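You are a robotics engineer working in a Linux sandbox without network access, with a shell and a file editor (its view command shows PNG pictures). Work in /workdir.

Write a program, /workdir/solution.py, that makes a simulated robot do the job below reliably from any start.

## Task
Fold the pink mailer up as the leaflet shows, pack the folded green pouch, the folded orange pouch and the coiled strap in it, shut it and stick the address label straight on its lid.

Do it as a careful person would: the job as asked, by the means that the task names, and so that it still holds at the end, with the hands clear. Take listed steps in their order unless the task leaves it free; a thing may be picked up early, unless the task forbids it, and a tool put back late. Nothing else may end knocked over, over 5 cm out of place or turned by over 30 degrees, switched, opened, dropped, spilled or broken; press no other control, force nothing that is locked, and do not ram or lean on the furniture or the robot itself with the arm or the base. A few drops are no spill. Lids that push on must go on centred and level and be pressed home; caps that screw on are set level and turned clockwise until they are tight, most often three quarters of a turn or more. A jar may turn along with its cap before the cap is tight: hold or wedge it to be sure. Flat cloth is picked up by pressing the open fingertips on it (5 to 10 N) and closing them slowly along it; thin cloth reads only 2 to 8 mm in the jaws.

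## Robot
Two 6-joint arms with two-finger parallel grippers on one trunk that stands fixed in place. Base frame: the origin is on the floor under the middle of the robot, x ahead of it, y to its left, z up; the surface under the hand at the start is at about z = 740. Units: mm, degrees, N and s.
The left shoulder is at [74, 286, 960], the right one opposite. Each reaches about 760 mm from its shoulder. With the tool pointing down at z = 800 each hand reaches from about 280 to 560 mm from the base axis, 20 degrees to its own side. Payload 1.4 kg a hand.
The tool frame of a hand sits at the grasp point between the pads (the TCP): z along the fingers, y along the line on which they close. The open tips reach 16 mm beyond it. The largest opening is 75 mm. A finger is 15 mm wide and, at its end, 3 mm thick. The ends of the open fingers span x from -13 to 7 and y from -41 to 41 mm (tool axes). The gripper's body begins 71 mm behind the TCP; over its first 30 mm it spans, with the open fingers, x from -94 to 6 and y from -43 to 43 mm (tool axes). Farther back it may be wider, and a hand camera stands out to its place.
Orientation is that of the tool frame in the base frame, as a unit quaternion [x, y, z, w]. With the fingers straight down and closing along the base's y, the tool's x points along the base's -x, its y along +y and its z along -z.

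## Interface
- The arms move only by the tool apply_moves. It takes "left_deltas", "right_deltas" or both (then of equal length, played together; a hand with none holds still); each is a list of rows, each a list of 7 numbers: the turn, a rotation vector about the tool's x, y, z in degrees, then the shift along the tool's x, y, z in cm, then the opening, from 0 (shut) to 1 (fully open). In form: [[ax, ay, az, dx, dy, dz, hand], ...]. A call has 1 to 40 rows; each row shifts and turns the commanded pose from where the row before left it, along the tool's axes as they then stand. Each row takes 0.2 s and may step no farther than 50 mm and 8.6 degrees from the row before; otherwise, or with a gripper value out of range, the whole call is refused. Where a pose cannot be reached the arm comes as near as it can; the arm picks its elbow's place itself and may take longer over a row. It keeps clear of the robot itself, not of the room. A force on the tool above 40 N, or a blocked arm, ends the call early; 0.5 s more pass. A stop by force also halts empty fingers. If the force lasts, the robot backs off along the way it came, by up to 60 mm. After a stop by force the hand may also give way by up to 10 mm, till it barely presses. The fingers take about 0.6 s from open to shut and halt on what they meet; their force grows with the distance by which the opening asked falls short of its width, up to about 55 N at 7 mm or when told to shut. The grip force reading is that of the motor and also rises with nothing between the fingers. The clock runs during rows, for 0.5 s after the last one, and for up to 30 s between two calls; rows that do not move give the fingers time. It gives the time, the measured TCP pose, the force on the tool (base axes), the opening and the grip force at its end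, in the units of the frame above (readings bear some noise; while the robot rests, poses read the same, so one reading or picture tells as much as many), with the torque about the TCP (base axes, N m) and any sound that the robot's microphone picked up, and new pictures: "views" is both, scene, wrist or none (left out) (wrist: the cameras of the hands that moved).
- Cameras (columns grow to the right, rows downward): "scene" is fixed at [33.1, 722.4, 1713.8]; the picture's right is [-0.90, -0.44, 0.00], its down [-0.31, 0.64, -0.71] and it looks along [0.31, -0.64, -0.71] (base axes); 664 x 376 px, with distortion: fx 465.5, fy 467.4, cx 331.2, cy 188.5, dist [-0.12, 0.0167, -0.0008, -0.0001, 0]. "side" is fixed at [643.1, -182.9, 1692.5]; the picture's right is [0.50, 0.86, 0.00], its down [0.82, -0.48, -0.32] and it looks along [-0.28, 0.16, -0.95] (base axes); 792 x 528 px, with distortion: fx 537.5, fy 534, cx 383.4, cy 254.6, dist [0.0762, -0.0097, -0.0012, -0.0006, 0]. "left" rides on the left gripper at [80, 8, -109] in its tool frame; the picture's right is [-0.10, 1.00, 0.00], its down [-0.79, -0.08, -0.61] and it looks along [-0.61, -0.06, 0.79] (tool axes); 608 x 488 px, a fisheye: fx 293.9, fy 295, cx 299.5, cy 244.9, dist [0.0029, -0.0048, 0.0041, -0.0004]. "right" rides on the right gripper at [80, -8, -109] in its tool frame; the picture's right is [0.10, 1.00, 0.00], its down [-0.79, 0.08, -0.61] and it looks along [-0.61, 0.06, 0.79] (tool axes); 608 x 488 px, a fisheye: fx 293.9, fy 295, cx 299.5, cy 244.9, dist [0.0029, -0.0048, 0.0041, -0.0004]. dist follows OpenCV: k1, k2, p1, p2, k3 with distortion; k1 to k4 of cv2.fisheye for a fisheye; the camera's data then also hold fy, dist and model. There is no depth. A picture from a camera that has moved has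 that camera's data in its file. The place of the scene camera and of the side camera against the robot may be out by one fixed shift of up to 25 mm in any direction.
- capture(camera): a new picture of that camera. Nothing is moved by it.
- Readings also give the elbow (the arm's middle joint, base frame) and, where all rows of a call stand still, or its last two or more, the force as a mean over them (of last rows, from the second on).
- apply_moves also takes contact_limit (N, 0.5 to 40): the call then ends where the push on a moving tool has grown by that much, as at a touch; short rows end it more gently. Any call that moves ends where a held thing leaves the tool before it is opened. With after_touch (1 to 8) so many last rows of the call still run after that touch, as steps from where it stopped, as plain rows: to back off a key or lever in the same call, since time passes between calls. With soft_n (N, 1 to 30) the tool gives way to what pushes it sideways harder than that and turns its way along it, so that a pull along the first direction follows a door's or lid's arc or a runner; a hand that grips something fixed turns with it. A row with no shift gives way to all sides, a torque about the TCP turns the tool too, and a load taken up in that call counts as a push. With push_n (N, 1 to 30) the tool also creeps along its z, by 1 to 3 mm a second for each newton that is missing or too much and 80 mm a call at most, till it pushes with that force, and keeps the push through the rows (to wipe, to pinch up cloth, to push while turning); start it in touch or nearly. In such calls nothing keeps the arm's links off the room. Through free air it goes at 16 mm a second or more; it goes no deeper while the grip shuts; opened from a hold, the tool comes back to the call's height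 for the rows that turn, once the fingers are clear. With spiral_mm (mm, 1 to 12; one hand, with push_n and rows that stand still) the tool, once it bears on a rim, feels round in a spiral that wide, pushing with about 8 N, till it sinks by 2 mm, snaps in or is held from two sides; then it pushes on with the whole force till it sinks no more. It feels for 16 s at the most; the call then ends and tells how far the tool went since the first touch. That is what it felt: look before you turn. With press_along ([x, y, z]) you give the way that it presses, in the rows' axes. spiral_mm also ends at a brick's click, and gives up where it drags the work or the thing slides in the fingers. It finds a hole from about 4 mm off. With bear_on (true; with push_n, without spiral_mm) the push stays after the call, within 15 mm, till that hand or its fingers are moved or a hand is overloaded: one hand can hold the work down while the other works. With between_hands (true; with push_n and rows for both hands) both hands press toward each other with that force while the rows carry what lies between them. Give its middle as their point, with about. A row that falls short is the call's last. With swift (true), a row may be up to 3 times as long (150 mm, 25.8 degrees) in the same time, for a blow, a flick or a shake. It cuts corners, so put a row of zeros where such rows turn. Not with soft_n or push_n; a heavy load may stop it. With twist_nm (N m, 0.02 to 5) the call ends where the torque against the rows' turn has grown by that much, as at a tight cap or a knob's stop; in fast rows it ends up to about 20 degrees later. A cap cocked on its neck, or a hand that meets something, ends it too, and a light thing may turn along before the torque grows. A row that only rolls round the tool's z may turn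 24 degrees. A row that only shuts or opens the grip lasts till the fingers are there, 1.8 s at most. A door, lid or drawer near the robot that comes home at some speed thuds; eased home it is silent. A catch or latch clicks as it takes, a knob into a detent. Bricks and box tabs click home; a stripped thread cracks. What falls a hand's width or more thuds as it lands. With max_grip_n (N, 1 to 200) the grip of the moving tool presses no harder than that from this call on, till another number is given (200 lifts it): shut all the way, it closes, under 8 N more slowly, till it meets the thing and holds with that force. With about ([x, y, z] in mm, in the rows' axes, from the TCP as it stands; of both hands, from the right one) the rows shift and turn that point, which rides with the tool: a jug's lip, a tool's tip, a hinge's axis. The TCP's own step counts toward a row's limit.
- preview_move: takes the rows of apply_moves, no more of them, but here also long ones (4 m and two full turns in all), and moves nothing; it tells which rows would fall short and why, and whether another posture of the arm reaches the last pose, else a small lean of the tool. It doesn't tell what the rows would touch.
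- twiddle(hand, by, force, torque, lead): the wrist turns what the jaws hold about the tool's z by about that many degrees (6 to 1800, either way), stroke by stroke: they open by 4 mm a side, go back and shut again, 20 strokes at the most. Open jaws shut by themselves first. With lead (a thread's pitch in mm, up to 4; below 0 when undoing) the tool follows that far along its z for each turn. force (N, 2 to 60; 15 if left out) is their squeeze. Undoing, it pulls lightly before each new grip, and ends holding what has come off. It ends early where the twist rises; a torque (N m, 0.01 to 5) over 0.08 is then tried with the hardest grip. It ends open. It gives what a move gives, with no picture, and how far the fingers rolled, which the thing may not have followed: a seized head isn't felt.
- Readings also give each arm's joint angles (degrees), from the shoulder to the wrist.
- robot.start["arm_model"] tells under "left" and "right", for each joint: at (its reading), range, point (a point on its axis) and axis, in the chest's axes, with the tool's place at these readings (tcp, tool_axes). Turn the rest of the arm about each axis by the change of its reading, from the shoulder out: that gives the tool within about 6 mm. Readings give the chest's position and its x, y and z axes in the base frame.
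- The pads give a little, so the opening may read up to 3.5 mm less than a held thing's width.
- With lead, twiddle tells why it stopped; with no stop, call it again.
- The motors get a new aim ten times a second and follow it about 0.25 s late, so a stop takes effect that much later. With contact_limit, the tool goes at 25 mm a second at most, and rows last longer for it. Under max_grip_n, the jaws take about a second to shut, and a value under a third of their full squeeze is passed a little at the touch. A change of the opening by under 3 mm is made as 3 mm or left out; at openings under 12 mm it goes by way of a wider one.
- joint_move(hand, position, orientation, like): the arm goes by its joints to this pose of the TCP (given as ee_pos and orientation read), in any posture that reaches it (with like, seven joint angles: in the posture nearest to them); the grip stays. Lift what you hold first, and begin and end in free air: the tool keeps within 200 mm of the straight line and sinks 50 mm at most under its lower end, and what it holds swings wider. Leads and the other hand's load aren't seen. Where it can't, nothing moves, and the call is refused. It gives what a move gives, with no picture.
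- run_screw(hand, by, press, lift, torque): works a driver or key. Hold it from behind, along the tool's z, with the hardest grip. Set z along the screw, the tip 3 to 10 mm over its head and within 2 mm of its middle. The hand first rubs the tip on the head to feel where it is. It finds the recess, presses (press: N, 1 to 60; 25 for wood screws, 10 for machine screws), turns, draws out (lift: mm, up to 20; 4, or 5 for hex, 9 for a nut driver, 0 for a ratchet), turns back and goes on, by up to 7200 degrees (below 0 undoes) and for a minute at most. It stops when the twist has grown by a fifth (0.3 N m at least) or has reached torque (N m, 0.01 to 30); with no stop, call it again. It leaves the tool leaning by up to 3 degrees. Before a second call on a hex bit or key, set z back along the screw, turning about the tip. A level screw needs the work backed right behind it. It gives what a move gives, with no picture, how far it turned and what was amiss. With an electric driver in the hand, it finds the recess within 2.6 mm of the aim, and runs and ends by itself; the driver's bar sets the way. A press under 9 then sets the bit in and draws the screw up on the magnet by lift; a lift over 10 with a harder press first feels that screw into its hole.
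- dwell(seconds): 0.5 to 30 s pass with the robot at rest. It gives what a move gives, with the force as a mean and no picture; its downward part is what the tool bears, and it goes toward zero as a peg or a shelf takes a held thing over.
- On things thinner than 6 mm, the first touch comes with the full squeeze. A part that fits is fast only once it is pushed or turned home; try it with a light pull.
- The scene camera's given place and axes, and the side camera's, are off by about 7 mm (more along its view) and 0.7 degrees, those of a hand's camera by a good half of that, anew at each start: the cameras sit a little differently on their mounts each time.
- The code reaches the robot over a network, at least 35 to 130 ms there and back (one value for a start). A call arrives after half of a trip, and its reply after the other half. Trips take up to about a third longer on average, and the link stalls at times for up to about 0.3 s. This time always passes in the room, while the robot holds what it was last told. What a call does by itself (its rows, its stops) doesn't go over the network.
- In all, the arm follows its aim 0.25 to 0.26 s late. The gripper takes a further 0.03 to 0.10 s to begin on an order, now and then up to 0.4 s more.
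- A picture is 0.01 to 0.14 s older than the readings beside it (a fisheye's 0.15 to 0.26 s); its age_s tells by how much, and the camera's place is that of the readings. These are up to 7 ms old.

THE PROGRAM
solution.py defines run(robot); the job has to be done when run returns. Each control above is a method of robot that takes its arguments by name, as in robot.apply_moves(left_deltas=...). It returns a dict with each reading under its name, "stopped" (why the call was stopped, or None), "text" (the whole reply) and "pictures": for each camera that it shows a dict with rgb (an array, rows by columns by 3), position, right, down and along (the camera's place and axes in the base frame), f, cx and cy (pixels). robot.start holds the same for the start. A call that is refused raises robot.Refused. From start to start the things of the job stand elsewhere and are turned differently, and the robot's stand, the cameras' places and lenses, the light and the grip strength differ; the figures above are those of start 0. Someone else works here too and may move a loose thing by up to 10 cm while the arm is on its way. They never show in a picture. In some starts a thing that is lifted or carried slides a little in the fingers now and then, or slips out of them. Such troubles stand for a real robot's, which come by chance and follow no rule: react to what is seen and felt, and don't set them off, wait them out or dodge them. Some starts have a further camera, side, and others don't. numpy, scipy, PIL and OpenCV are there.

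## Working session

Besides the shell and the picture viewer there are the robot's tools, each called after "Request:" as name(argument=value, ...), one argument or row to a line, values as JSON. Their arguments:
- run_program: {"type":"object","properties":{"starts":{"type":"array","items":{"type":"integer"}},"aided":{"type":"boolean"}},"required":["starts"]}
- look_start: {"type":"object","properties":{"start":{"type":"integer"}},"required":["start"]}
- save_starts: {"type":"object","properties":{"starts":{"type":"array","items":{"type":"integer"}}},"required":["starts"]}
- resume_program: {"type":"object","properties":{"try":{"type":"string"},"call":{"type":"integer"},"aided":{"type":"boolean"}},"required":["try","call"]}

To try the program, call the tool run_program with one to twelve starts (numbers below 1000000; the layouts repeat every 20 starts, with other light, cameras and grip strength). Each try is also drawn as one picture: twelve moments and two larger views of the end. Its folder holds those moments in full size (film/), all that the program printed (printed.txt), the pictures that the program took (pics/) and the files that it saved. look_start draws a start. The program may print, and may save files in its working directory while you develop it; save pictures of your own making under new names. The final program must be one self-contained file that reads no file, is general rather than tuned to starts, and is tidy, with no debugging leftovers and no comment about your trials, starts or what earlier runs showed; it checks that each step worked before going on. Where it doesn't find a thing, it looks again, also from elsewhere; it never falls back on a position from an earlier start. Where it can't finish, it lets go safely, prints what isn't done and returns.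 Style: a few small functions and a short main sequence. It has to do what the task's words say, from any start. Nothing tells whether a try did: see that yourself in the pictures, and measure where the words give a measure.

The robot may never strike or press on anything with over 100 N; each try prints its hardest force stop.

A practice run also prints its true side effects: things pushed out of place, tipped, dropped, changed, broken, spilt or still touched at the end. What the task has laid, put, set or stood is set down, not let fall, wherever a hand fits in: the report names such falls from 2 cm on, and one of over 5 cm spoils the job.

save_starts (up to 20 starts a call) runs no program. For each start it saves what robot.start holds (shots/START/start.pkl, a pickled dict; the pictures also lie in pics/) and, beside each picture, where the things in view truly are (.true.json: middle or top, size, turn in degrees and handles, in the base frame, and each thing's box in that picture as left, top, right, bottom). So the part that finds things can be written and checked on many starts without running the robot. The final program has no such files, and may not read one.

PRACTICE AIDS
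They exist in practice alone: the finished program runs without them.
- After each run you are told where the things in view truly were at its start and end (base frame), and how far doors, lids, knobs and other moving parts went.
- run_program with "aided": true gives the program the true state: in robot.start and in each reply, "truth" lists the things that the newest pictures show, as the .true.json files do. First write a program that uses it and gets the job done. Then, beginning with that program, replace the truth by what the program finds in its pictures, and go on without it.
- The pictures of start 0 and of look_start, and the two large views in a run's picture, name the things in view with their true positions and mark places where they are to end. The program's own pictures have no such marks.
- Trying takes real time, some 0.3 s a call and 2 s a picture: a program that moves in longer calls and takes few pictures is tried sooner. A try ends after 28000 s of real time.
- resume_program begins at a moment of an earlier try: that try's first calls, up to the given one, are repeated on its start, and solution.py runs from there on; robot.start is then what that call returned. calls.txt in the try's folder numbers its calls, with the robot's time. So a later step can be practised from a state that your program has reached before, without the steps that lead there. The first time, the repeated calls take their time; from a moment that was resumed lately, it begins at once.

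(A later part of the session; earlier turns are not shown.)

```bash
cd /workdir; cat dev/lib.py dev/exp.py; cat solution.py
```

```text
import numpy as np, cv2, pickle, os
from scipy.spatial.transform import Rotation as Rot
np.set_printoptions(precision=1, suppress=True, linewidth=200)
HANDS = ('left', 'right')
def unit(v):
    v = np.asarray(v, float); return v/np.linalg.norm(v)
def rot(axis, deg):
    x, y, z = unit(axis); a = np.radians(deg)
    K = np.array([[0,-z,y],[z,0,-x],[-y,x,0]])
    return np.eye(3)+np.sin(a)*K+(1-np.cos(a))*K@K
def pose(R=None, p=(0,0,0)):
    T = np.eye(4); T[:3,3] = p
    if R is not None: T[:3,:3] = R
    return T
def inv(T): return pose(T[:3,:3].T, -T[:3,:3].T@T[:3,3])
def tf(T, P): return np.asarray(P, float)@T[:3,:3].T+T[:3,3]
def turn_about(point, axis, deg):
    R = rot(axis, deg); return pose(R, np.asarray(point)-R@point)
def rotvec(R): return np.degrees(Rot.from_matrix(R).as_rotvec())
def expm(x): return pose(Rot.from_rotvec(np.radians(x[3:6])).as_matrix(), x[:3])
def blend(A, B, s):
    return pose(A[:3,:3]@Rot.from_rotvec(np.radians(rotvec(A[:3,:3].T@B[:3,:3]))*s).as_matrix(), A[:3,3]*(1-s)+B[:3,3]*s)
DOWN = np.diag([-1.,1,-1])
X, Y, Z = np.eye(3)
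J = [0,1,3,4,5,6]
class Arm:
    def __init__(self, start, hand):
        m = start['arm_model'][hand]
        C = pose(np.array(start['chest axes']).T, start['chest position'])
        self.at = np.array(m['at'])[J]; self.range = np.array(m['range'])[J]
        self.point = tf(C, np.array(m['point'])[J]); self.axis = np.array([unit(C[:3,:3]@m['axis'][j]) for j in J])
        self.tool = read_pose(start, hand); self.base = np.eye(4)
    def fk(self, q, jac=False):
        T = self.base; P=[]; A=[]
        for p, a, d in zip(self.point, self.axis, np.asarray(q)-self.at):
            P.append(tf(T,p)); A.append(T[:3,:3]@a)
            T = T@turn_about(p, a, d)
        T = T@self.tool
        if not jac: return T
        P=np.array(P);A=np.array(A)
        return T, np.vstack([np.cross(A, T[:3,3]-P).T*np.pi/180, A.T]), P, A
    def ik(self, T, q=None):
        if q is None:
            d = T[:3,3]-120*T[:3,2]-self.point[0]
            q = np.array([np.degrees(np.arctan2(d[1],d[0]))*self.axis[0][2], 30, 90, 50, 90, 0.])
        q = np.array(q, float); W = np.array([1,1,1,3,3,3.])
        for _ in range(60):
            F, Jm, _, _ = self.fk(q, True)
            e = np.r_[T[:3,3]-F[:3,3], rotvec(T[:3,:3]@F[:3,:3].T)]*W
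            if np.abs(e).max() < 0.05: break
            A = Jm*W[:,None]
            dq = np.linalg.solve(A.T@A+0.05*np.eye(6), A.T@e)
            q = q+dq*min(1, 20/np.abs(dq).max())
        margin = np.minimum(q-self.range[:,0], self.range[:,1]-q).min()
        return q, (margin if np.abs(e).max() < 1 else -99)
def read_pose(r, h): return pose(Rot.from_quat(r[h+'_orientation']).as_matrix(), r[h+'_ee_pos'])
def cam_pose(c):
    R = np.array([c['right'], c['down'], c['along']], float).T
    u,_,v = np.linalg.svd(R)
    return pose(u@v, c['position'])
def project(c, P):
    """camera-frame points -> pixels"""
    x, y, z = np.moveaxis(np.asarray(P, float), -1, 0); k = c['dist']
    if c.get('model') == 'fisheye':
        r = np.hypot(x,y)+1e-9; t = np.arctan2(r,z); t2=t*t
        s = t*(1+t2*(k[0]+t2*(k[1]+t2*(k[2]+t2*k[3]))))/r
        u, v = x*s, y*s
    else:
        a, b = x/z, y/z; r2 = np.minimum(a*a+b*b, 2)
        s = 1+r2*(k[0]+r2*(k[1]+r2*k[4]))
        u = a*s+2*k[2]*a*b+k[3]*(r2+2*a*a); v = b*s+k[2]*(r2+2*b*b)+2*k[3]*a*b
    return np.stack([c['f']*u+c['cx'], c['fy']*v+c['cy']], -1)
def rays(c, px):
    K = np.array([[c['f'],0,c['cx']],[0,c['fy'],c['cy']],[0,0,1.]]); px=np.asarray(px,float); sh=px.shape[:-1]; px=px.reshape(-1,2)
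    if c.get('model') == 'fisheye':
        m = (px-[c['cx'],c['cy']])/[c['f'],c['fy']]; s = np.linalg.norm(m,axis=1)+1e-9; t=s.copy(); k=c['dist']
        for _ in range(6):
            t2=t*t; t = s/(1+t2*(k[0]+t2*(k[1]+t2*(k[2]+t2*k[3]))))
        d = np.c_[m/s[:,None]*np.sin(t)[:,None], np.cos(t)]
    else:
        d = np.c_[cv2.undistortPoints(px[:,None], K, np.array(c['dist'],float))[:,0], np.ones(len(px))]
        d /= np.linalg.norm(d,axis=1)[:,None]
    return d.reshape(*sh,3)
class Bot:
    def __init__(self, robot):
        self.robot = robot; self.last = robot.start; self.log=[]
        s0 = robot.start if 'arm_model' in robot.start else pickle.load(open('/workdir/shots/0/start.pkl','rb'))
        self.arm = {h: Arm(s0, h) for h in HANDS}
        self.cmd = {h: read_pose(robot.start, h) for h in HANDS}
        self.grip = {h: min(1,robot.start[h+'_finger_gap']/75) for h in HANDS}
        self.n=0
    def q(self, h): return np.array(self.last[h+'_joint angles'])[J]
    def at(self, h): return read_pose(self.last, h)
    def rows(self, paths, grips=None, step=25, turn=7, **kw):
        """paths: {hand: [T...]} of equal length"""
        n = max(len(p) for p in paths.values()); seq = {h: [] for h in paths}; prev = {h: self.cmd[h] for h in paths}
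        for i in range(n):
            nxt = {h: p[min(i,len(p)-1)] for h,p in paths.items()}
            m = int(max(1, *[np.ceil(max(np.linalg.norm(nxt[h][:3,3]-prev[h][:3,3])/step, np.linalg.norm(rotvec(prev[h][:3,:3].T@nxt[h][:3,:3]))/turn)-1e-6) for h in paths]))
            for h in paths: seq[h] += [blend(prev[h], nxt[h], (k+1)/m) for k in range(m)]
            prev = nxt
        for h,g in (grips or {}).items(): self.grip[h] = g
        N = len(next(iter(seq.values())))
        for i in range(0, N, 40):
            args = {}
            for h in seq:
                out = []
                for T in seq[h][i:i+40]:
                    D = inv(self.cmd[h])@T; self.cmd[h] = T
                    out.append([float(x) for x in (*rotvec(D[:3,:3]), *(D[:3,3]/10), self.grip[h])])
                args[h+'_deltas'] = out
            r = self.last = self.robot.apply_moves(**args, **kw); self.n+=1
            short = 'out of reach' in r['text']
            extra = [l for l in r['text'].split('\n') if not l.startswith(('time_s','left_','right_','chest','left joints allow','right joints allow'))]
            if extra: print('  ..', extra)
            if r['stopped'] or short:
                print('  !!', r['stopped'])
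                for h in seq: self.cmd[h] = self.at(h)
                break
        return r
    def go(self, h, T, grip=None, **kw):
        return self.rows({h: T if isinstance(T, list) else [T]}, None if grip is None else {h: grip}, **kw)
    def say(self, h, tag=''):
        A=self.at(h); C=self.cmd[h]
        print(f"[{self.n}] {tag} {h} at {A[:3,3]} err {A[:3,3]-C[:3,3]} {rotvec(A[:3,:3]@C[:3,:3].T)} F {np.array(self.last[h+'_ft_force'])} gap {self.last[h+'_finger_gap']} t {self.last['time_s']}")
    def snap(self, cam, tag=''):
        r = self.robot.capture(camera=cam); self.n+=1
        rec = dict(r['pictures'][cam]); rec.update(cam=cam, tag=tag, n=self.n, read={k:v for k,v in self.last.items() if k not in ('pictures','text','truth','arm_model')}, truth=r.get('truth'))
        pickle.dump(rec, open(f'snap_{self.n:04d}_{cam}.pkl','wb'))
        return rec
def truth(r): return {t['name'].replace('pink mailer ',''): t for t in r['truth']}
def mailer_frame(r):
    m = truth(r)['pink mailer']; return pose(rot(Z, m['yaw']), [*m['centre'][:2], 740])
from cal import *
import sys, glob, re
TIP=np.array([0.,0,16])
def aim(zdir,xhint):
    z=unit(zdir); x=unit(np.asarray(xhint,float)-z*np.dot(xhint,z)); return np.c_[x,np.cross(z,x),z]
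def lean(toward,deg):
    return unit(toward)*np.sin(np.radians(deg))-Z*np.cos(np.radians(deg))
SHORT={'left ':'L','right ':'R','front ':'f','back ':'b','outer wall':'out','inner wall':'inn','wall top':'top','lid wing':'wing','tuck flap':'tuck'}
class Dev(Bot):
    def __init__(self,robot,resume=None):
        self.sn=int(re.search(r'start(\d+)',os.getcwd()).group(1)); sys.stdout=open('log.txt','w',buffering=1)
        super().__init__(robot)
        s0=pickle.load(open(f'/workdir/shots/{self.sn}/start.pkl','rb')); self.arm={h:Arm(s0,h) for h in HANDS}
        self.states={}
        if resume:
            self.states={k:v for k,v in pickle.load(open(f'/workdir/runs/{resume[0]}/states.pkl','rb')).items() if k<=resume[1]}
            self.cmd,self.grip,self.goal,self.M,self.last=copy.deepcopy(self.states[resume[1]]); self.n=resume[1]
        else: self.M=mailer_frame(robot.start)
        f=f'/workdir/dev/cal_{self.sn}.pkl'
        if not os.path.exists(f): pickle.dump(self.calib(),open(f,'wb'))
        self.tr=pickle.load(open(f,'rb'))
        if not resume: self.goal={h:self.real(h) for h in HANDS}
    def calib(self):
        rng=np.random.default_rng(1); out={}
        park={'left':pose(DOWN,[300,380,960]),'right':pose(DOWN,[300,-380,960])}; self.rows({h:[park[h]] for h in HANDS})
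        for h,sg in (('left',-1),('right',1)):
            cs=[]
            while len(cs)<10:
                p=tf(self.M,[sg*rng.uniform(-30,120),rng.uniform(-30,130),rng.uniform(60,160)]); az=np.degrees(np.arctan2(p[1]+sg*300,p[0]-60))
                T=pose(rot(Z,az)@rot(Y,rng.uniform(-40,8))@rot(X,rng.uniform(-30,30))@rot(Z,rng.uniform(-80,80))@DOWN,p)
                if p[0]<290 or min(self.arm[h].ik(blend(self.cmd[h],T,s))[1] for s in (.25,.5,.75,1))<6: continue
                self.go(h,T); self.go(h,T); cs.append(self.snap(h))
            self.go(h,park[h]); out[h]=calibrate(self.arm[h],cs,self.M); print(out[h].info)
        return out
    def save(self):
        if hasattr(self,'goal'):
            self.states[self.n]=copy.deepcopy((self.cmd,self.grip,self.goal,self.M,{k:v for k,v in self.last.items() if k not in('pictures','text')})); pickle.dump(self.states,open('states.pkl','wb'))
    def real(self,h): return self.tr[h].true(self.arm[h].ik(self.at(h),self.q(h))[0])
    def tool(self,R,p,tip=TIP): return self.M@pose(R,np.asarray(p,float)-R@np.asarray(tip,float))
    def move(self,paths,grips=None,step=25,turn=7,**kw):
        paths={h:(p if isinstance(p,list) else [p]) for h,p in paths.items()}; n=max(len(p) for p in paths.values())
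        out={h:[] for h in paths}; q={h:self.q(h) for h in paths}; worst={h:99 for h in paths}
        for i in range(n):
            nxt={h:p[min(i,len(p)-1)] for h,p in paths.items()}
            m=int(max(1,*[np.ceil(max(np.linalg.norm(nxt[h][:3,3]-self.goal[h][:3,3])/step,np.linalg.norm(rotvec(self.goal[h][:3,:3].T@nxt[h][:3,:3]))/turn)-1e-6) for h in paths]))
            for h in paths:
                for k in range(m):
                    C,q[h],mg=self.tr[h].command(blend(self.goal[h],nxt[h],(k+1)/m),q[h]); out[h].append(C)
                    if mg<worst[h]: worst[h]=mg; wq=q[h]
                self.goal[h]=nxt[h]
        for h in paths:
            if worst[h]<2: print('  ?? margin',h,worst[h],wq)
            if worst[h]<-5: raise SystemExit
        r=self.rows(out,grips,step=48,turn=8.4,**kw)
        if r['stopped'] or 'out of reach' in r['text']:
            for h in paths: self.goal[h]=self.real(h)
        self.save(); return r
    def tell(self,h,tag='',tip=TIP):
        A=inv(self.M)@self.real(h); G=inv(self.M)@self.goal[h]
        print(f"[{self.n}] {tag} {h[0]} tip {tf(A,tip)} err {tf(A,tip)-tf(G,tip)} F {self.M[:3,:3].T@self.last[h+'_ft_force']} gap {self.last[h+'_finger_gap']}")
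    def look(self,tag='',cams=('side',),follow=False,only=None):
        T={}
        for c in cams: rec=self.snap(c,tag); T.update(truth(rec))
        m=T.get('pink mailer')
        def nm(k):
            for a,b_ in SHORT.items(): k=k.replace(a,b_)
            return k
        Mn=mailer_frame(rec) if m else self.M; D=inv(self.M)@Mn
        print(f"[{self.n}] {tag} t={self.last['time_s']} moved {D[:2,3]} {rotvec(D[:3,:3])[2]:.0f} z {m and m['centre'][2]} tilt {m and m['tilt']} |",' '.join(f"{nm(k)}={t['now']:.0f}" for k,t in sorted(T.items()) if 'now' in t and (abs(t['now'])>.5 if only is None else nm(k) in only)))
        if follow: self.M=Mn
        self.save(); return T
    def wait(self,s): self.last=self.robot.dwell(seconds=s); self.n+=1; self.save()

    def path(self,paths,speed=120,spin=35,**kw):
        """paths: {hand: [(T,gap)...]} ; gap in mm or None"""
        paths={h:(p if isinstance(p,list) else [p]) for h,p in paths.items()}; n=max(map(len,paths.values()))
        seq={h:[] for h in paths}; gap={h:self.grip[h]*75 for h in paths}; q={h:self.q(h) for h in paths}; worst={h:(99,0) for h in paths}
        for i in range(n):
            nxt={h:p[min(i,len(p)-1)] for h,p in paths.items()}
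            m=int(max(1,*[np.ceil(max(np.linalg.norm(nxt[h][0][:3,3]-self.goal[h][:3,3])*5/speed,np.linalg.norm(rotvec(self.goal[h][:3,:3].T@nxt[h][0][:3,:3]))*5/spin)-1e-6) for h in paths]))
            for h,(T,g) in nxt.items():
                g=gap[h] if g is None else g
                for k in range(1,m+1):
                    C,q[h],mg=self.tr[h].command(blend(self.goal[h],T,k/m),q[h]); seq[h].append((C,gap[h]+(g-gap[h])*k/m))
                    if mg<worst[h][0]: worst[h]=(mg,q[h],i)
                self.goal[h]=T; gap[h]=g
        for h in paths:
            if worst[h][0]<2: print('  ?? margin',h,*worst[h])
            if worst[h][0]<-5: raise SystemExit
        for i in range(0,len(seq[h]),40):
            args={}
            for h in seq:
                rows=args[h+'_deltas']=[]
                for C,g in seq[h][i:i+40]:
                    D=inv(self.cmd[h])@C; self.cmd[h]=C; self.grip[h]=float(np.clip(g/75,0,1))
                    rows.append([float(x) for x in (*rotvec(D[:3,:3]),*(D[:3,3]/10),self.grip[h])])
            r=self.last=self.robot.apply_moves(**args,**kw); self.n+=1
            extra=[l[:200] for l in r['text'].split('\n') if not l.startswith(('time_s','left_','right_','chest','left joints allow','right joints allow'))]
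            if extra: print('  ..',self.n,extra)
            if r['stopped'] or 'out of reach' in r['text']:
                print('  !!',r['stopped'])
                for h in seq: self.cmd[h]=self.at(h); self.goal[h]=self.real(h)
                break
        self.save(); return r
    def W(self,s,p,z,x=(0,-1,0),gap=0,pad=None,M=None,depth=0):
        """way point: fingertip at p in the mailer frame, mirrored for s=-1"""
        m=np.array([s,1,1.]); R=aim(m*z,m*x); tip=np.array([0,0,16.-depth])
        if pad is not None: tip[1]=gap/2*np.sign(R[:,1]@(m*pad))
        return (self.M if M is None else M)@pose(R,m*p-R@tip),gap
    def back(self,h,d,gap=None): return self.goal[h]@pose(None,[0,0,-d]),gap
    def up(self,h,d,gap=None): return pose(None,[0,0,d])@self.goal[h],gap
HAND={1:'right',-1:'left'}
def L(u,v=0): return unit([np.tan(np.radians(u)),np.tan(np.radians(v)),-1])
def polar(a): return np.array([np.cos(np.radians(a)),np.sin(np.radians(a))])
import sys; sys.path.insert(0,'/workdir/dev')
from exp import *
def inner(b,s,a,gap,r=38,v=0,M=None):
    u,z=np.array([156.8,1.4])+6.8*polar(a/2)+r*polar(a); c,n=polar(a)
    return b.W(s,[u,v,z],[-c,0,-n],gap=gap,M=M)
def handle(b,s):
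    h=HAND[s]; O=lambda u,z,ln=45,gap=30: b.W(s,[u,0,z],L(-ln),gap=gap,pad=X)
    b.path({h:[O(240,40),O(235,5)]}); b.path({h:[O(200,5),O(192,18),inner(b,s,40,12)]},40)
    b.path({h:[inner(b,s,40,0)]*2}); b.tell(h,'pinch')
def wing(b,a,u=-115,r=122):
    v,z=np.array([56.6,1.4])+r*polar(a); return b.W(-1,[-u,v,z],L(-55))
def run(robot):
    b=Dev(robot,('019_start1',23))
    handle(b,1)
    b.path({'left':[b.up('left',70),wing(b,30,-175),wing(b,3,-165)]}); 
    b.path({'right':[inner(b,1,40,0,M=b.M@turn_about([0,-117,0],X,14))]},40); b.look('prop',('left',))
    b.path({'left':[wing(b,3,-112)]},40); b.tell('left')
    b.path({'right':[inner(b,1,40,0,M=b.M@turn_about([0,-117,0],X,6))]},30); b.look('rest',('left',))
    b.path({'right':[(b.goal['right'],30)]*2+[b.back('right',45)]},40); b.look('free',('left','right'))
    H=lambda z: b.W(1,[15,-25,z],L(-15,15))
    b.path({'right':[b.up('right',60),H(90),H(30)]}); b.path({'right':[H(-16)]},25); b.tell('right'); b.look('held',('left','right'),True)
    for a0,a in ((3,40),(40,80),(80,110)):
        b.path({'left':[wing(b,x,-112+x/8) for x in np.arange(a0,a+1,5)]},50); b.tell('left'); b.look(f'a{a}',('left','side'))
    b.wait(2)
    b.path({'left':[wing(b,x,-112+x/8) for x in np.arange(110,49,-10)]+[wing(b,50,-170)]},90); b.look('rest',('left','side'))
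```

View /workdir/start0/pics/000_side.png

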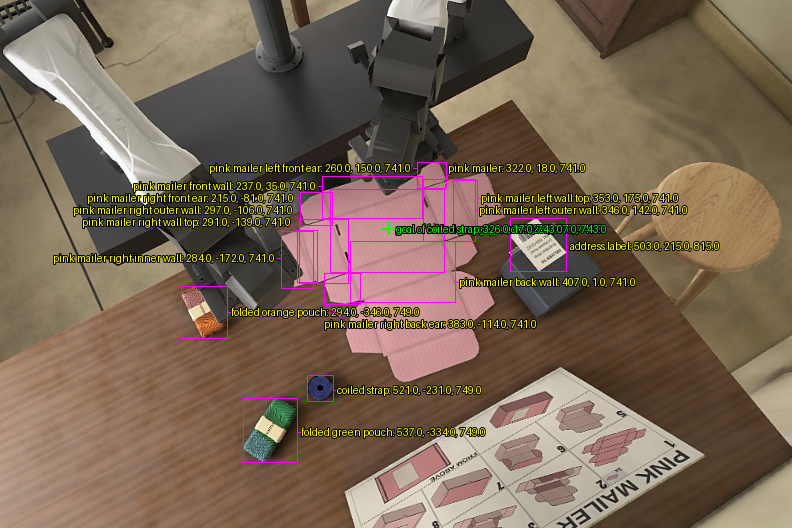

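```bash
cd /workdir; cat tmp/lay.py; cat tmp/show.py; cat tmp/zoom.py; cat dev/flat.py dev/cal.py; python tmp/lay.py
```

```text
import sys,pickle,json,glob; sys.path.insert(0,'/workdir/dev'); sys.path.insert(0,'/workdir/tmp')
from lib import *
from mont import mont
ims=[]
for s in range(20):
    st=pickle.load(open(f'shots/{s}/start.pkl','rb')); c=st['pictures']['side']
    xs=np.arange(900,0,-3.); ys=np.arange(600,-600,-3.)
    P=np.stack([*np.meshgrid(xs,ys,indexing='ij'),np.full((len(xs),len(ys)),740.)],-1)
    px=project(c,tf(inv(cam_pose(c)),P)).astype(np.float32)
    im=cv2.remap(c['rgb'][...,::-1].copy(),px[...,0],px[...,1],cv2.INTER_LINEAR)
    for x in(200,300,400,600): cv2.line(im,(0,(900-x)//3),(400,(900-x)//3),(0,255,255) if x==300 else (200,200,200),1)
    cv2.line(im,(200,0),(200,300),(200,200,200),1)
    cv2.putText(im,str(s),(4,16),0,.6,(0,255,0),2); ims.append(im)
cv2.imwrite('tmp/o.png',mont(ims,4))
import sys,glob,pickle; sys.path.insert(0,'/workdir/dev'); sys.path.insert(0,'/workdir/tmp')
from lib import *
from mont import mont
# show.py run cam [numbers|a-b] -> tmp/o.png ; fixed cameras are cropped round the mailer
run=sorted(glob.glob('/workdir/runs/*'+sys.argv[1]+'*'))[-1] if sys.argv[1]!='last' else sorted(glob.glob('/workdir/runs/*'))[-1]
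cams=sys.argv[2].split(','); sel=sys.argv[3] if len(sys.argv)>3 else '0-9999'; cols=int(sys.argv[4]) if len(sys.argv)>4 else 4; W=int(sys.argv[5]) if len(sys.argv)>5 else 400
R=float(sys.argv[6]) if len(sys.argv)>6 else 240
want=set()
for p in sel.split(','):
    a=p.split('-'); want|=set(range(int(a[0]),int(a[-1])+1))
ims=[]
for f in sorted(glob.glob(run+'/snap_*.pkl')):
    c=pickle.load(open(f,'rb'))
    if c['n'] not in want or (c['cam'] not in cams and cams!=['all']): continue
    im=c['rgb'][...,::-1].copy()
    if c['cam'] in('side','scene'):
        ctr=np.array(c['centre'] if 'centre' in c else truth(c)['pink mailer']['centre'])+[20,0,30]; Pc=tf(inv(cam_pose(c)),ctr); p=project(c,Pc); r=R*c['f']/Pc[2]
        A=np.float32([[W/2/r,0,W/2-p[0]*W/2/r],[0,W/2/r,W*.4-p[1]*W/2/r]]); im=cv2.warpAffine(im,A,(W,int(W*.8)),flags=cv2.INTER_CUBIC)
    else: im=cv2.resize(im,(W,int(W*.8)),interpolation=cv2.INTER_AREA if W<600 else cv2.INTER_CUBIC)
    cv2.putText(im,f"{c['n']} {c['tag']}",(4,16),0,.5,(0,255,255),1,cv2.LINE_AA); ims.append(im)
cv2.imwrite('/workdir/tmp/o.png',mont(ims,min(cols,len(ims)))); print(run,len(ims))
import sys,glob,pickle; sys.path.insert(0,'/workdir/dev'); sys.path.insert(0,'/workdir/tmp')
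from lib import *
from mont import mont
run=sorted(glob.glob('/workdir/runs/*'))[-1] if sys.argv[1]=='last' else sorted(glob.glob('/workdir/runs/*'+sys.argv[1]+'*'))[-1]
x0,y0,x1,y1=map(int,sys.argv[4].split(',')); want=set()
for p in sys.argv[3].split(','):
    a=p.split('-'); want|=set(range(int(a[0]),int(a[-1])+1))
ims=[];W=int(sys.argv[6])
for f in sorted(glob.glob(run+f'/snap_*{sys.argv[2]}.pkl')):
    c=pickle.load(open(f,'rb'))
    if c['n'] not in want: continue
    im=cv2.resize(c['rgb'][y0:y1,x0:x1,::-1],(W,W*(y1-y0)//(x1-x0)),interpolation=cv2.INTER_CUBIC); cv2.putText(im,f"{c['n']} {c['tag']}",(4,16),0,.5,(0,255,255),1,cv2.LINE_AA); ims.append(im)
cv2.imwrite('/workdir/tmp/o.png',mont(ims,int(sys.argv[5])))
from lib import *
from scipy import ndimage
TH=2.7
half=[(0,-106.5),(7,-109.5),(10,-116.6),(93.5,-116.6),(93.5,-115),(120,-113),(144,-99.5),(144,-63.5),(140,-59.5),(96,-59.5),(96,-57.6),(156.3,-57.6),(156.3,-53),(222,-50.3),(222,50.3),(156.3,53),(156.3,57.6),(96,57.6),(96,59.5),(140,59.5),(144,63.5),(144,99.5),(120,113),(93.5,115),(93.5,117.3),(85,117.3),(85,121),(97.5,123.5),(109,131),(120,142.5),(135.7,165),(135.7,202),(85,220),(85,226.7),(80,226.7),(80,260),(78,269),(74,275.5),(68,279.5),(60,281),(0,281)]
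def sample(poly,step=5):
    poly=np.array(poly,float); P=[];N=[]
    for a,b in zip(poly,np.roll(poly,-1,0)):
        L=np.linalg.norm(b-a)
        if L<4: continue
        n=max(1,int(L/step))
        for s in (np.arange(n)+.5)/n: P.append(a+(b-a)*s); N.append([(b-a)[1]/L,-(b-a)[0]/L])
    return np.array(P),np.array(N)
def model(half):
    out=half+[(-u,v) for u,v in half[::-1]]
    P,N=sample(out)
    keep=~((np.abs(np.abs(P[:,1])-59)<2)&(np.abs(P[:,0])<144))&~((np.abs(P[:,1]-118)<5)&(np.abs(P[:,0])<100))
    P,N=P[keep],N[keep]
    return np.c_[P,np.full(len(P),TH)],np.c_[N,np.zeros(len(N))]
def magenta(rgb):
    f=cv2.GaussianBlur(rgb.astype(np.float32),(0,0),0.8)
    return (f[...,0]+f[...,2]-2*f[...,1]), f.sum(2)/3
def grab(img,px): return cv2.remap(img,px[...,0].astype(np.float32),px[...,1].astype(np.float32),cv2.INTER_LINEAR,borderValue=np.nan if img.ndim==2 else 0)
def fit(c,C,P,N,radii=(36,28,20,14,8,5,4,4),mask=None):
    """C: camera pose in the mailer frame"""
    m,I=magenta(c['rgb']); q=np.clip(m/(I+15),0.03,0.25)
    for rad in radii:
        Pc=tf(inv(C),P); px=project(c,Pc); t=project(c,tf(inv(C),P+np.cross(Z,N)*.5))-px
        n=np.c_[t[:,1],-t[:,0]]; n/=np.linalg.norm(n,axis=1)[:,None]
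        n*=np.sign(((project(c,tf(inv(C),P+N*.5))-px)*n).sum(1))[:,None]
        s=np.arange(-rad-3,rad+3.01,.5); pts=px[:,None]+s[None,:,None]*n[:,None]
        prof=grab(q,pts); g=prof[:,:-6]-prof[:,6:]; g=ndimage.gaussian_filter1d(np.nan_to_num(g),1,axis=1); ss=s[3:-3]
        k=np.argmax(g*(1-.5*(ss/(rad+2))**2),1); st=g[np.arange(len(k)),k]
        d=ss[k]
        # subpixel: half level of the linear magenta
        pl=grab(m,px[:,None]+(d[:,None]+np.arange(-3,3.01,.5))[...,None]*n[:,None])
        hi=pl[:,:2].mean(1);lo=pl[:,-2:].mean(1)
        d=d+(np.clip((pl-lo[:,None])/(hi-lo+1e-6)[:,None],0,1).sum(1)-6.5)*.5
        o=px+(d+4)[:,None]*n
        col=grab(c['rgb'].astype(np.float32),o[:,None])[:,0]
        ok=(st>0.09)&np.isfinite(d)&(Pc[:,2]>0)
        if mask is not None: ok&=grab(mask.astype(np.float32),(px+np.nan_to_num(d)[:,None]*n)[:,None])[:,0]<.01
        d=np.nan_to_num(d)
        Jm=np.stack([((project(c,tf(inv(C@expm(e*.01)),P))-px)*n).sum(1)/.01 for e in np.eye(6)],1)
        x=np.zeros(6)
        for _ in range(8):
            r=d-Jm@x; w=ok/(1+(r/(max(rad/6,.6)))**2)**2
            H=(Jm*w[:,None]).T@Jm+np.diag([.01]*3+[.1]*3)
            x=np.linalg.solve(H,(Jm*w[:,None]).T@d)
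        C=C@expm(x)
    scale=((project(c,tf(inv(C),P+N*.5))-project(c,tf(inv(C),P)))*n).sum(1)*2
    return C,dict(r=r,ok=ok,w=w,H=H,px=px,scale=scale)
from flat import *
import copy
from scipy.optimize import least_squares
def edge_fit(c, img, C, P, T, radii, free=6, floor=0.05):
    """P points, T tangents (bright side on the left in the picture is decided by sign), C camera pose"""
def finger_edges(gap=75):
    E=[]
    for s in (-1,1):
        g=gap/2
        for a,b,inside in (((7,g+2.8,15),(7,g+6.6,-7),(7,g,0)),((7,g+.6,16),(7,g+2.2,16),(7,g+1,0)),((6,g,16),(-5,g,16),(7,g+3,0))):
            for t in np.linspace(0,1,8): E.append([np.array(a)*(1-t)+np.array(b)*t,np.subtract(b,a),inside]); E[-1]=np.array(E[-1])*[1,s,1]
    return np.array(E)
def find_fingers(cs):
    """camera pose in the true tool frame"""
    c=cs[0]; h=c['cam']
    K=np.mean([inv(read_pose(k['read'],h))@cam_pose(k) for k in cs],0); K=pose(Rot.from_matrix(K[:3,:3]).as_matrix(),K[:3,3])
    m=np.mean([magenta(k['rgb'])[0] for k in cs],0); E=finger_edges()
    def geom(d):
        Ki=inv(pose(None,d)@K); px=project(c,tf(Ki,E[:,0])); t=project(c,tf(Ki,E[:,0]+.01*E[:,1]))-px
        n=np.c_[t[:,1],-t[:,0]]; n/=np.linalg.norm(n,axis=1)[:,None]
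        n*=-np.sign(((project(c,tf(Ki,E[:,2]))-px)*n).sum(1))[:,None]
        return px,n
    def score(d,w):
        px,n=geom(d); v=grab(m,np.stack([px+w*n,px-w*n],1)); return np.mean(v[:,0]-v[:,1])
    g=np.arange(-12,12.1,2); best=max(([x,y,z] for x in g for y in g for z in g[::2]),key=lambda d:score(np.array(d),1.5))
    d=np.array(best,float)
    for _ in range(6):
        px,n=geom(d); pl=grab(m,px[:,None]+np.arange(-2.5,2.51,.5)[None,:,None]*n[:,None])
        lo=pl[:,:2].mean(1);hi=pl[:,-2:].mean(1); r=-(np.clip((pl-lo[:,None])/(hi-lo+1e-6)[:,None],0,1).sum(1)-5.5)*.5
        Jm=np.stack([((geom(d+e*.01)[0]-px)*n).sum(1)/.01 for e in np.eye(3)],1)
        d=d+np.linalg.lstsq(Jm,r,rcond=None)[0]
    return K,d,np.std(r)
def hand_mask(c,K,gap=75):
    im=np.zeros(c['rgb'].shape[:2],np.uint8); g=gap/2
    hulls=[[(x,s*y,z) for x,y,z in ((7,g,16),(7,g+3,16),(-7,g,16),(7,g+7,-9),(7,g+28,-50),(7,g+28,-75),(-94,g,-50),(-94,g+28,-50),(7,g,-75),(-94,g,-75))] for s in(-1,1)]
    hulls.append([(x,y,z) for x in(7,-94) for y in(-50,50) for z in(-62,-140)])
    for H in hulls:
        H=np.array(H,float); pts=(H[:,None,None]+np.linspace(0,1,5)[:,None]*(H[None,:,None]-H[:,None,None])).reshape(-1,3)
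        cv2.fillConvexPoly(im,cv2.convexHull(project(c,tf(inv(K),pts)).astype(np.int32)),1)
    y,x=np.indices(im.shape); im[np.hypot(x-c['cx'],y-c['cy'])>315]=1
    return cv2.dilate(im,np.ones((9,9)))
def grav(arm,q):
    T,Jm,P,A=arm.fk(q,True)
    coms=np.array([(P[1]+P[2])/2,(P[2]+P[3])/2,(P[3]+P[4])/2,P[5],tf(T,[-40,0,-100])]); m=np.array([1.3,1.0,.4,.35,.7])
    return np.array([0]+[A[j]@np.cross(((coms[j-1:]-P[j])*m[j-1:,None]).sum(0)/1000,[0,0,-9.81]) for j in range(1,6)])
SIG=np.array([2]*6+[3]*3+[.5]*3+[3]*3+[1]*3+[.1,.1,.5,.5,.5]); MEAN=np.r_[np.zeros(18),.05,0,.6,.5,0]
class Truer:
    def __init__(self,arm): self.arm=arm; self.x=MEAN.copy(); self.K=None; self.views=[]
    def parts(self,x): return pose(None,[350,0,740])@expm(x[12:18])@pose(None,[-350,0,-740]), expm(x[6:12])
    def true(self,q,x=None,g=None):
        x=self.x if x is None else x; g=grav(self.arm,q) if g is None else g; B,E=self.parts(x)
        return B@self.arm.fk(q+x[:6]+np.r_[0,x[18:]]*g)@E
    def command(self,T,q=None):
        B,E=self.parts(self.x); qt,m=self.arm.ik(inv(B)@T@inv(E),q)
        q=qt-self.x[:6]-np.r_[0,self.x[18:]]*grav(self.arm,qt-self.x[:6])
        m=min(np.minimum(q-self.arm.range[:,0],self.arm.range[:,1]-q).min(),99 if m>-99 else m)
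        return self.arm.fk(q),q,m
    def solve(self):
        G=[grav(self.arm,q) for q,T in self.views]
        def err(x):
            return np.array([np.r_[E[:3,3],rotvec(E[:3,:3])] for E in (inv(T)@self.true(q,x,g) for (q,T),g in zip(self.views,G))])
        self.x=least_squares(lambda x:np.r_[(err(x)/[1,1,1,.25,.25,.25]).ravel(),(x-MEAN)/SIG],self.x,max_nfev=6).x
        return err(self.x)
BL=model(half)
def calibrate(arm,cs,M):
    t=Truer(arm); K,d,s=find_fingers(cs); t.K=pose(None,d)@K; mask=hand_mask(cs[0],t.K)
    for c in cs:
        h=c['cam']; T0=read_pose(c['read'],h); q=arm.ik(T0,np.array(c['read'][h+'_joint angles'])[J])[0]
        C,i=fit(c,inv(M)@cam_pose(c),*BL,mask=mask)
        if (i['ok']&(np.abs(i['r'])<1.5)).sum()>80: t.views.append((q,M@C@inv(t.K)))
    e=t.solve(); t.info=f'fingers {d} {s:.2f} views {len(t.views)} rms {np.sqrt((e**2).mean(0))} x {t.x}'
    return t
```

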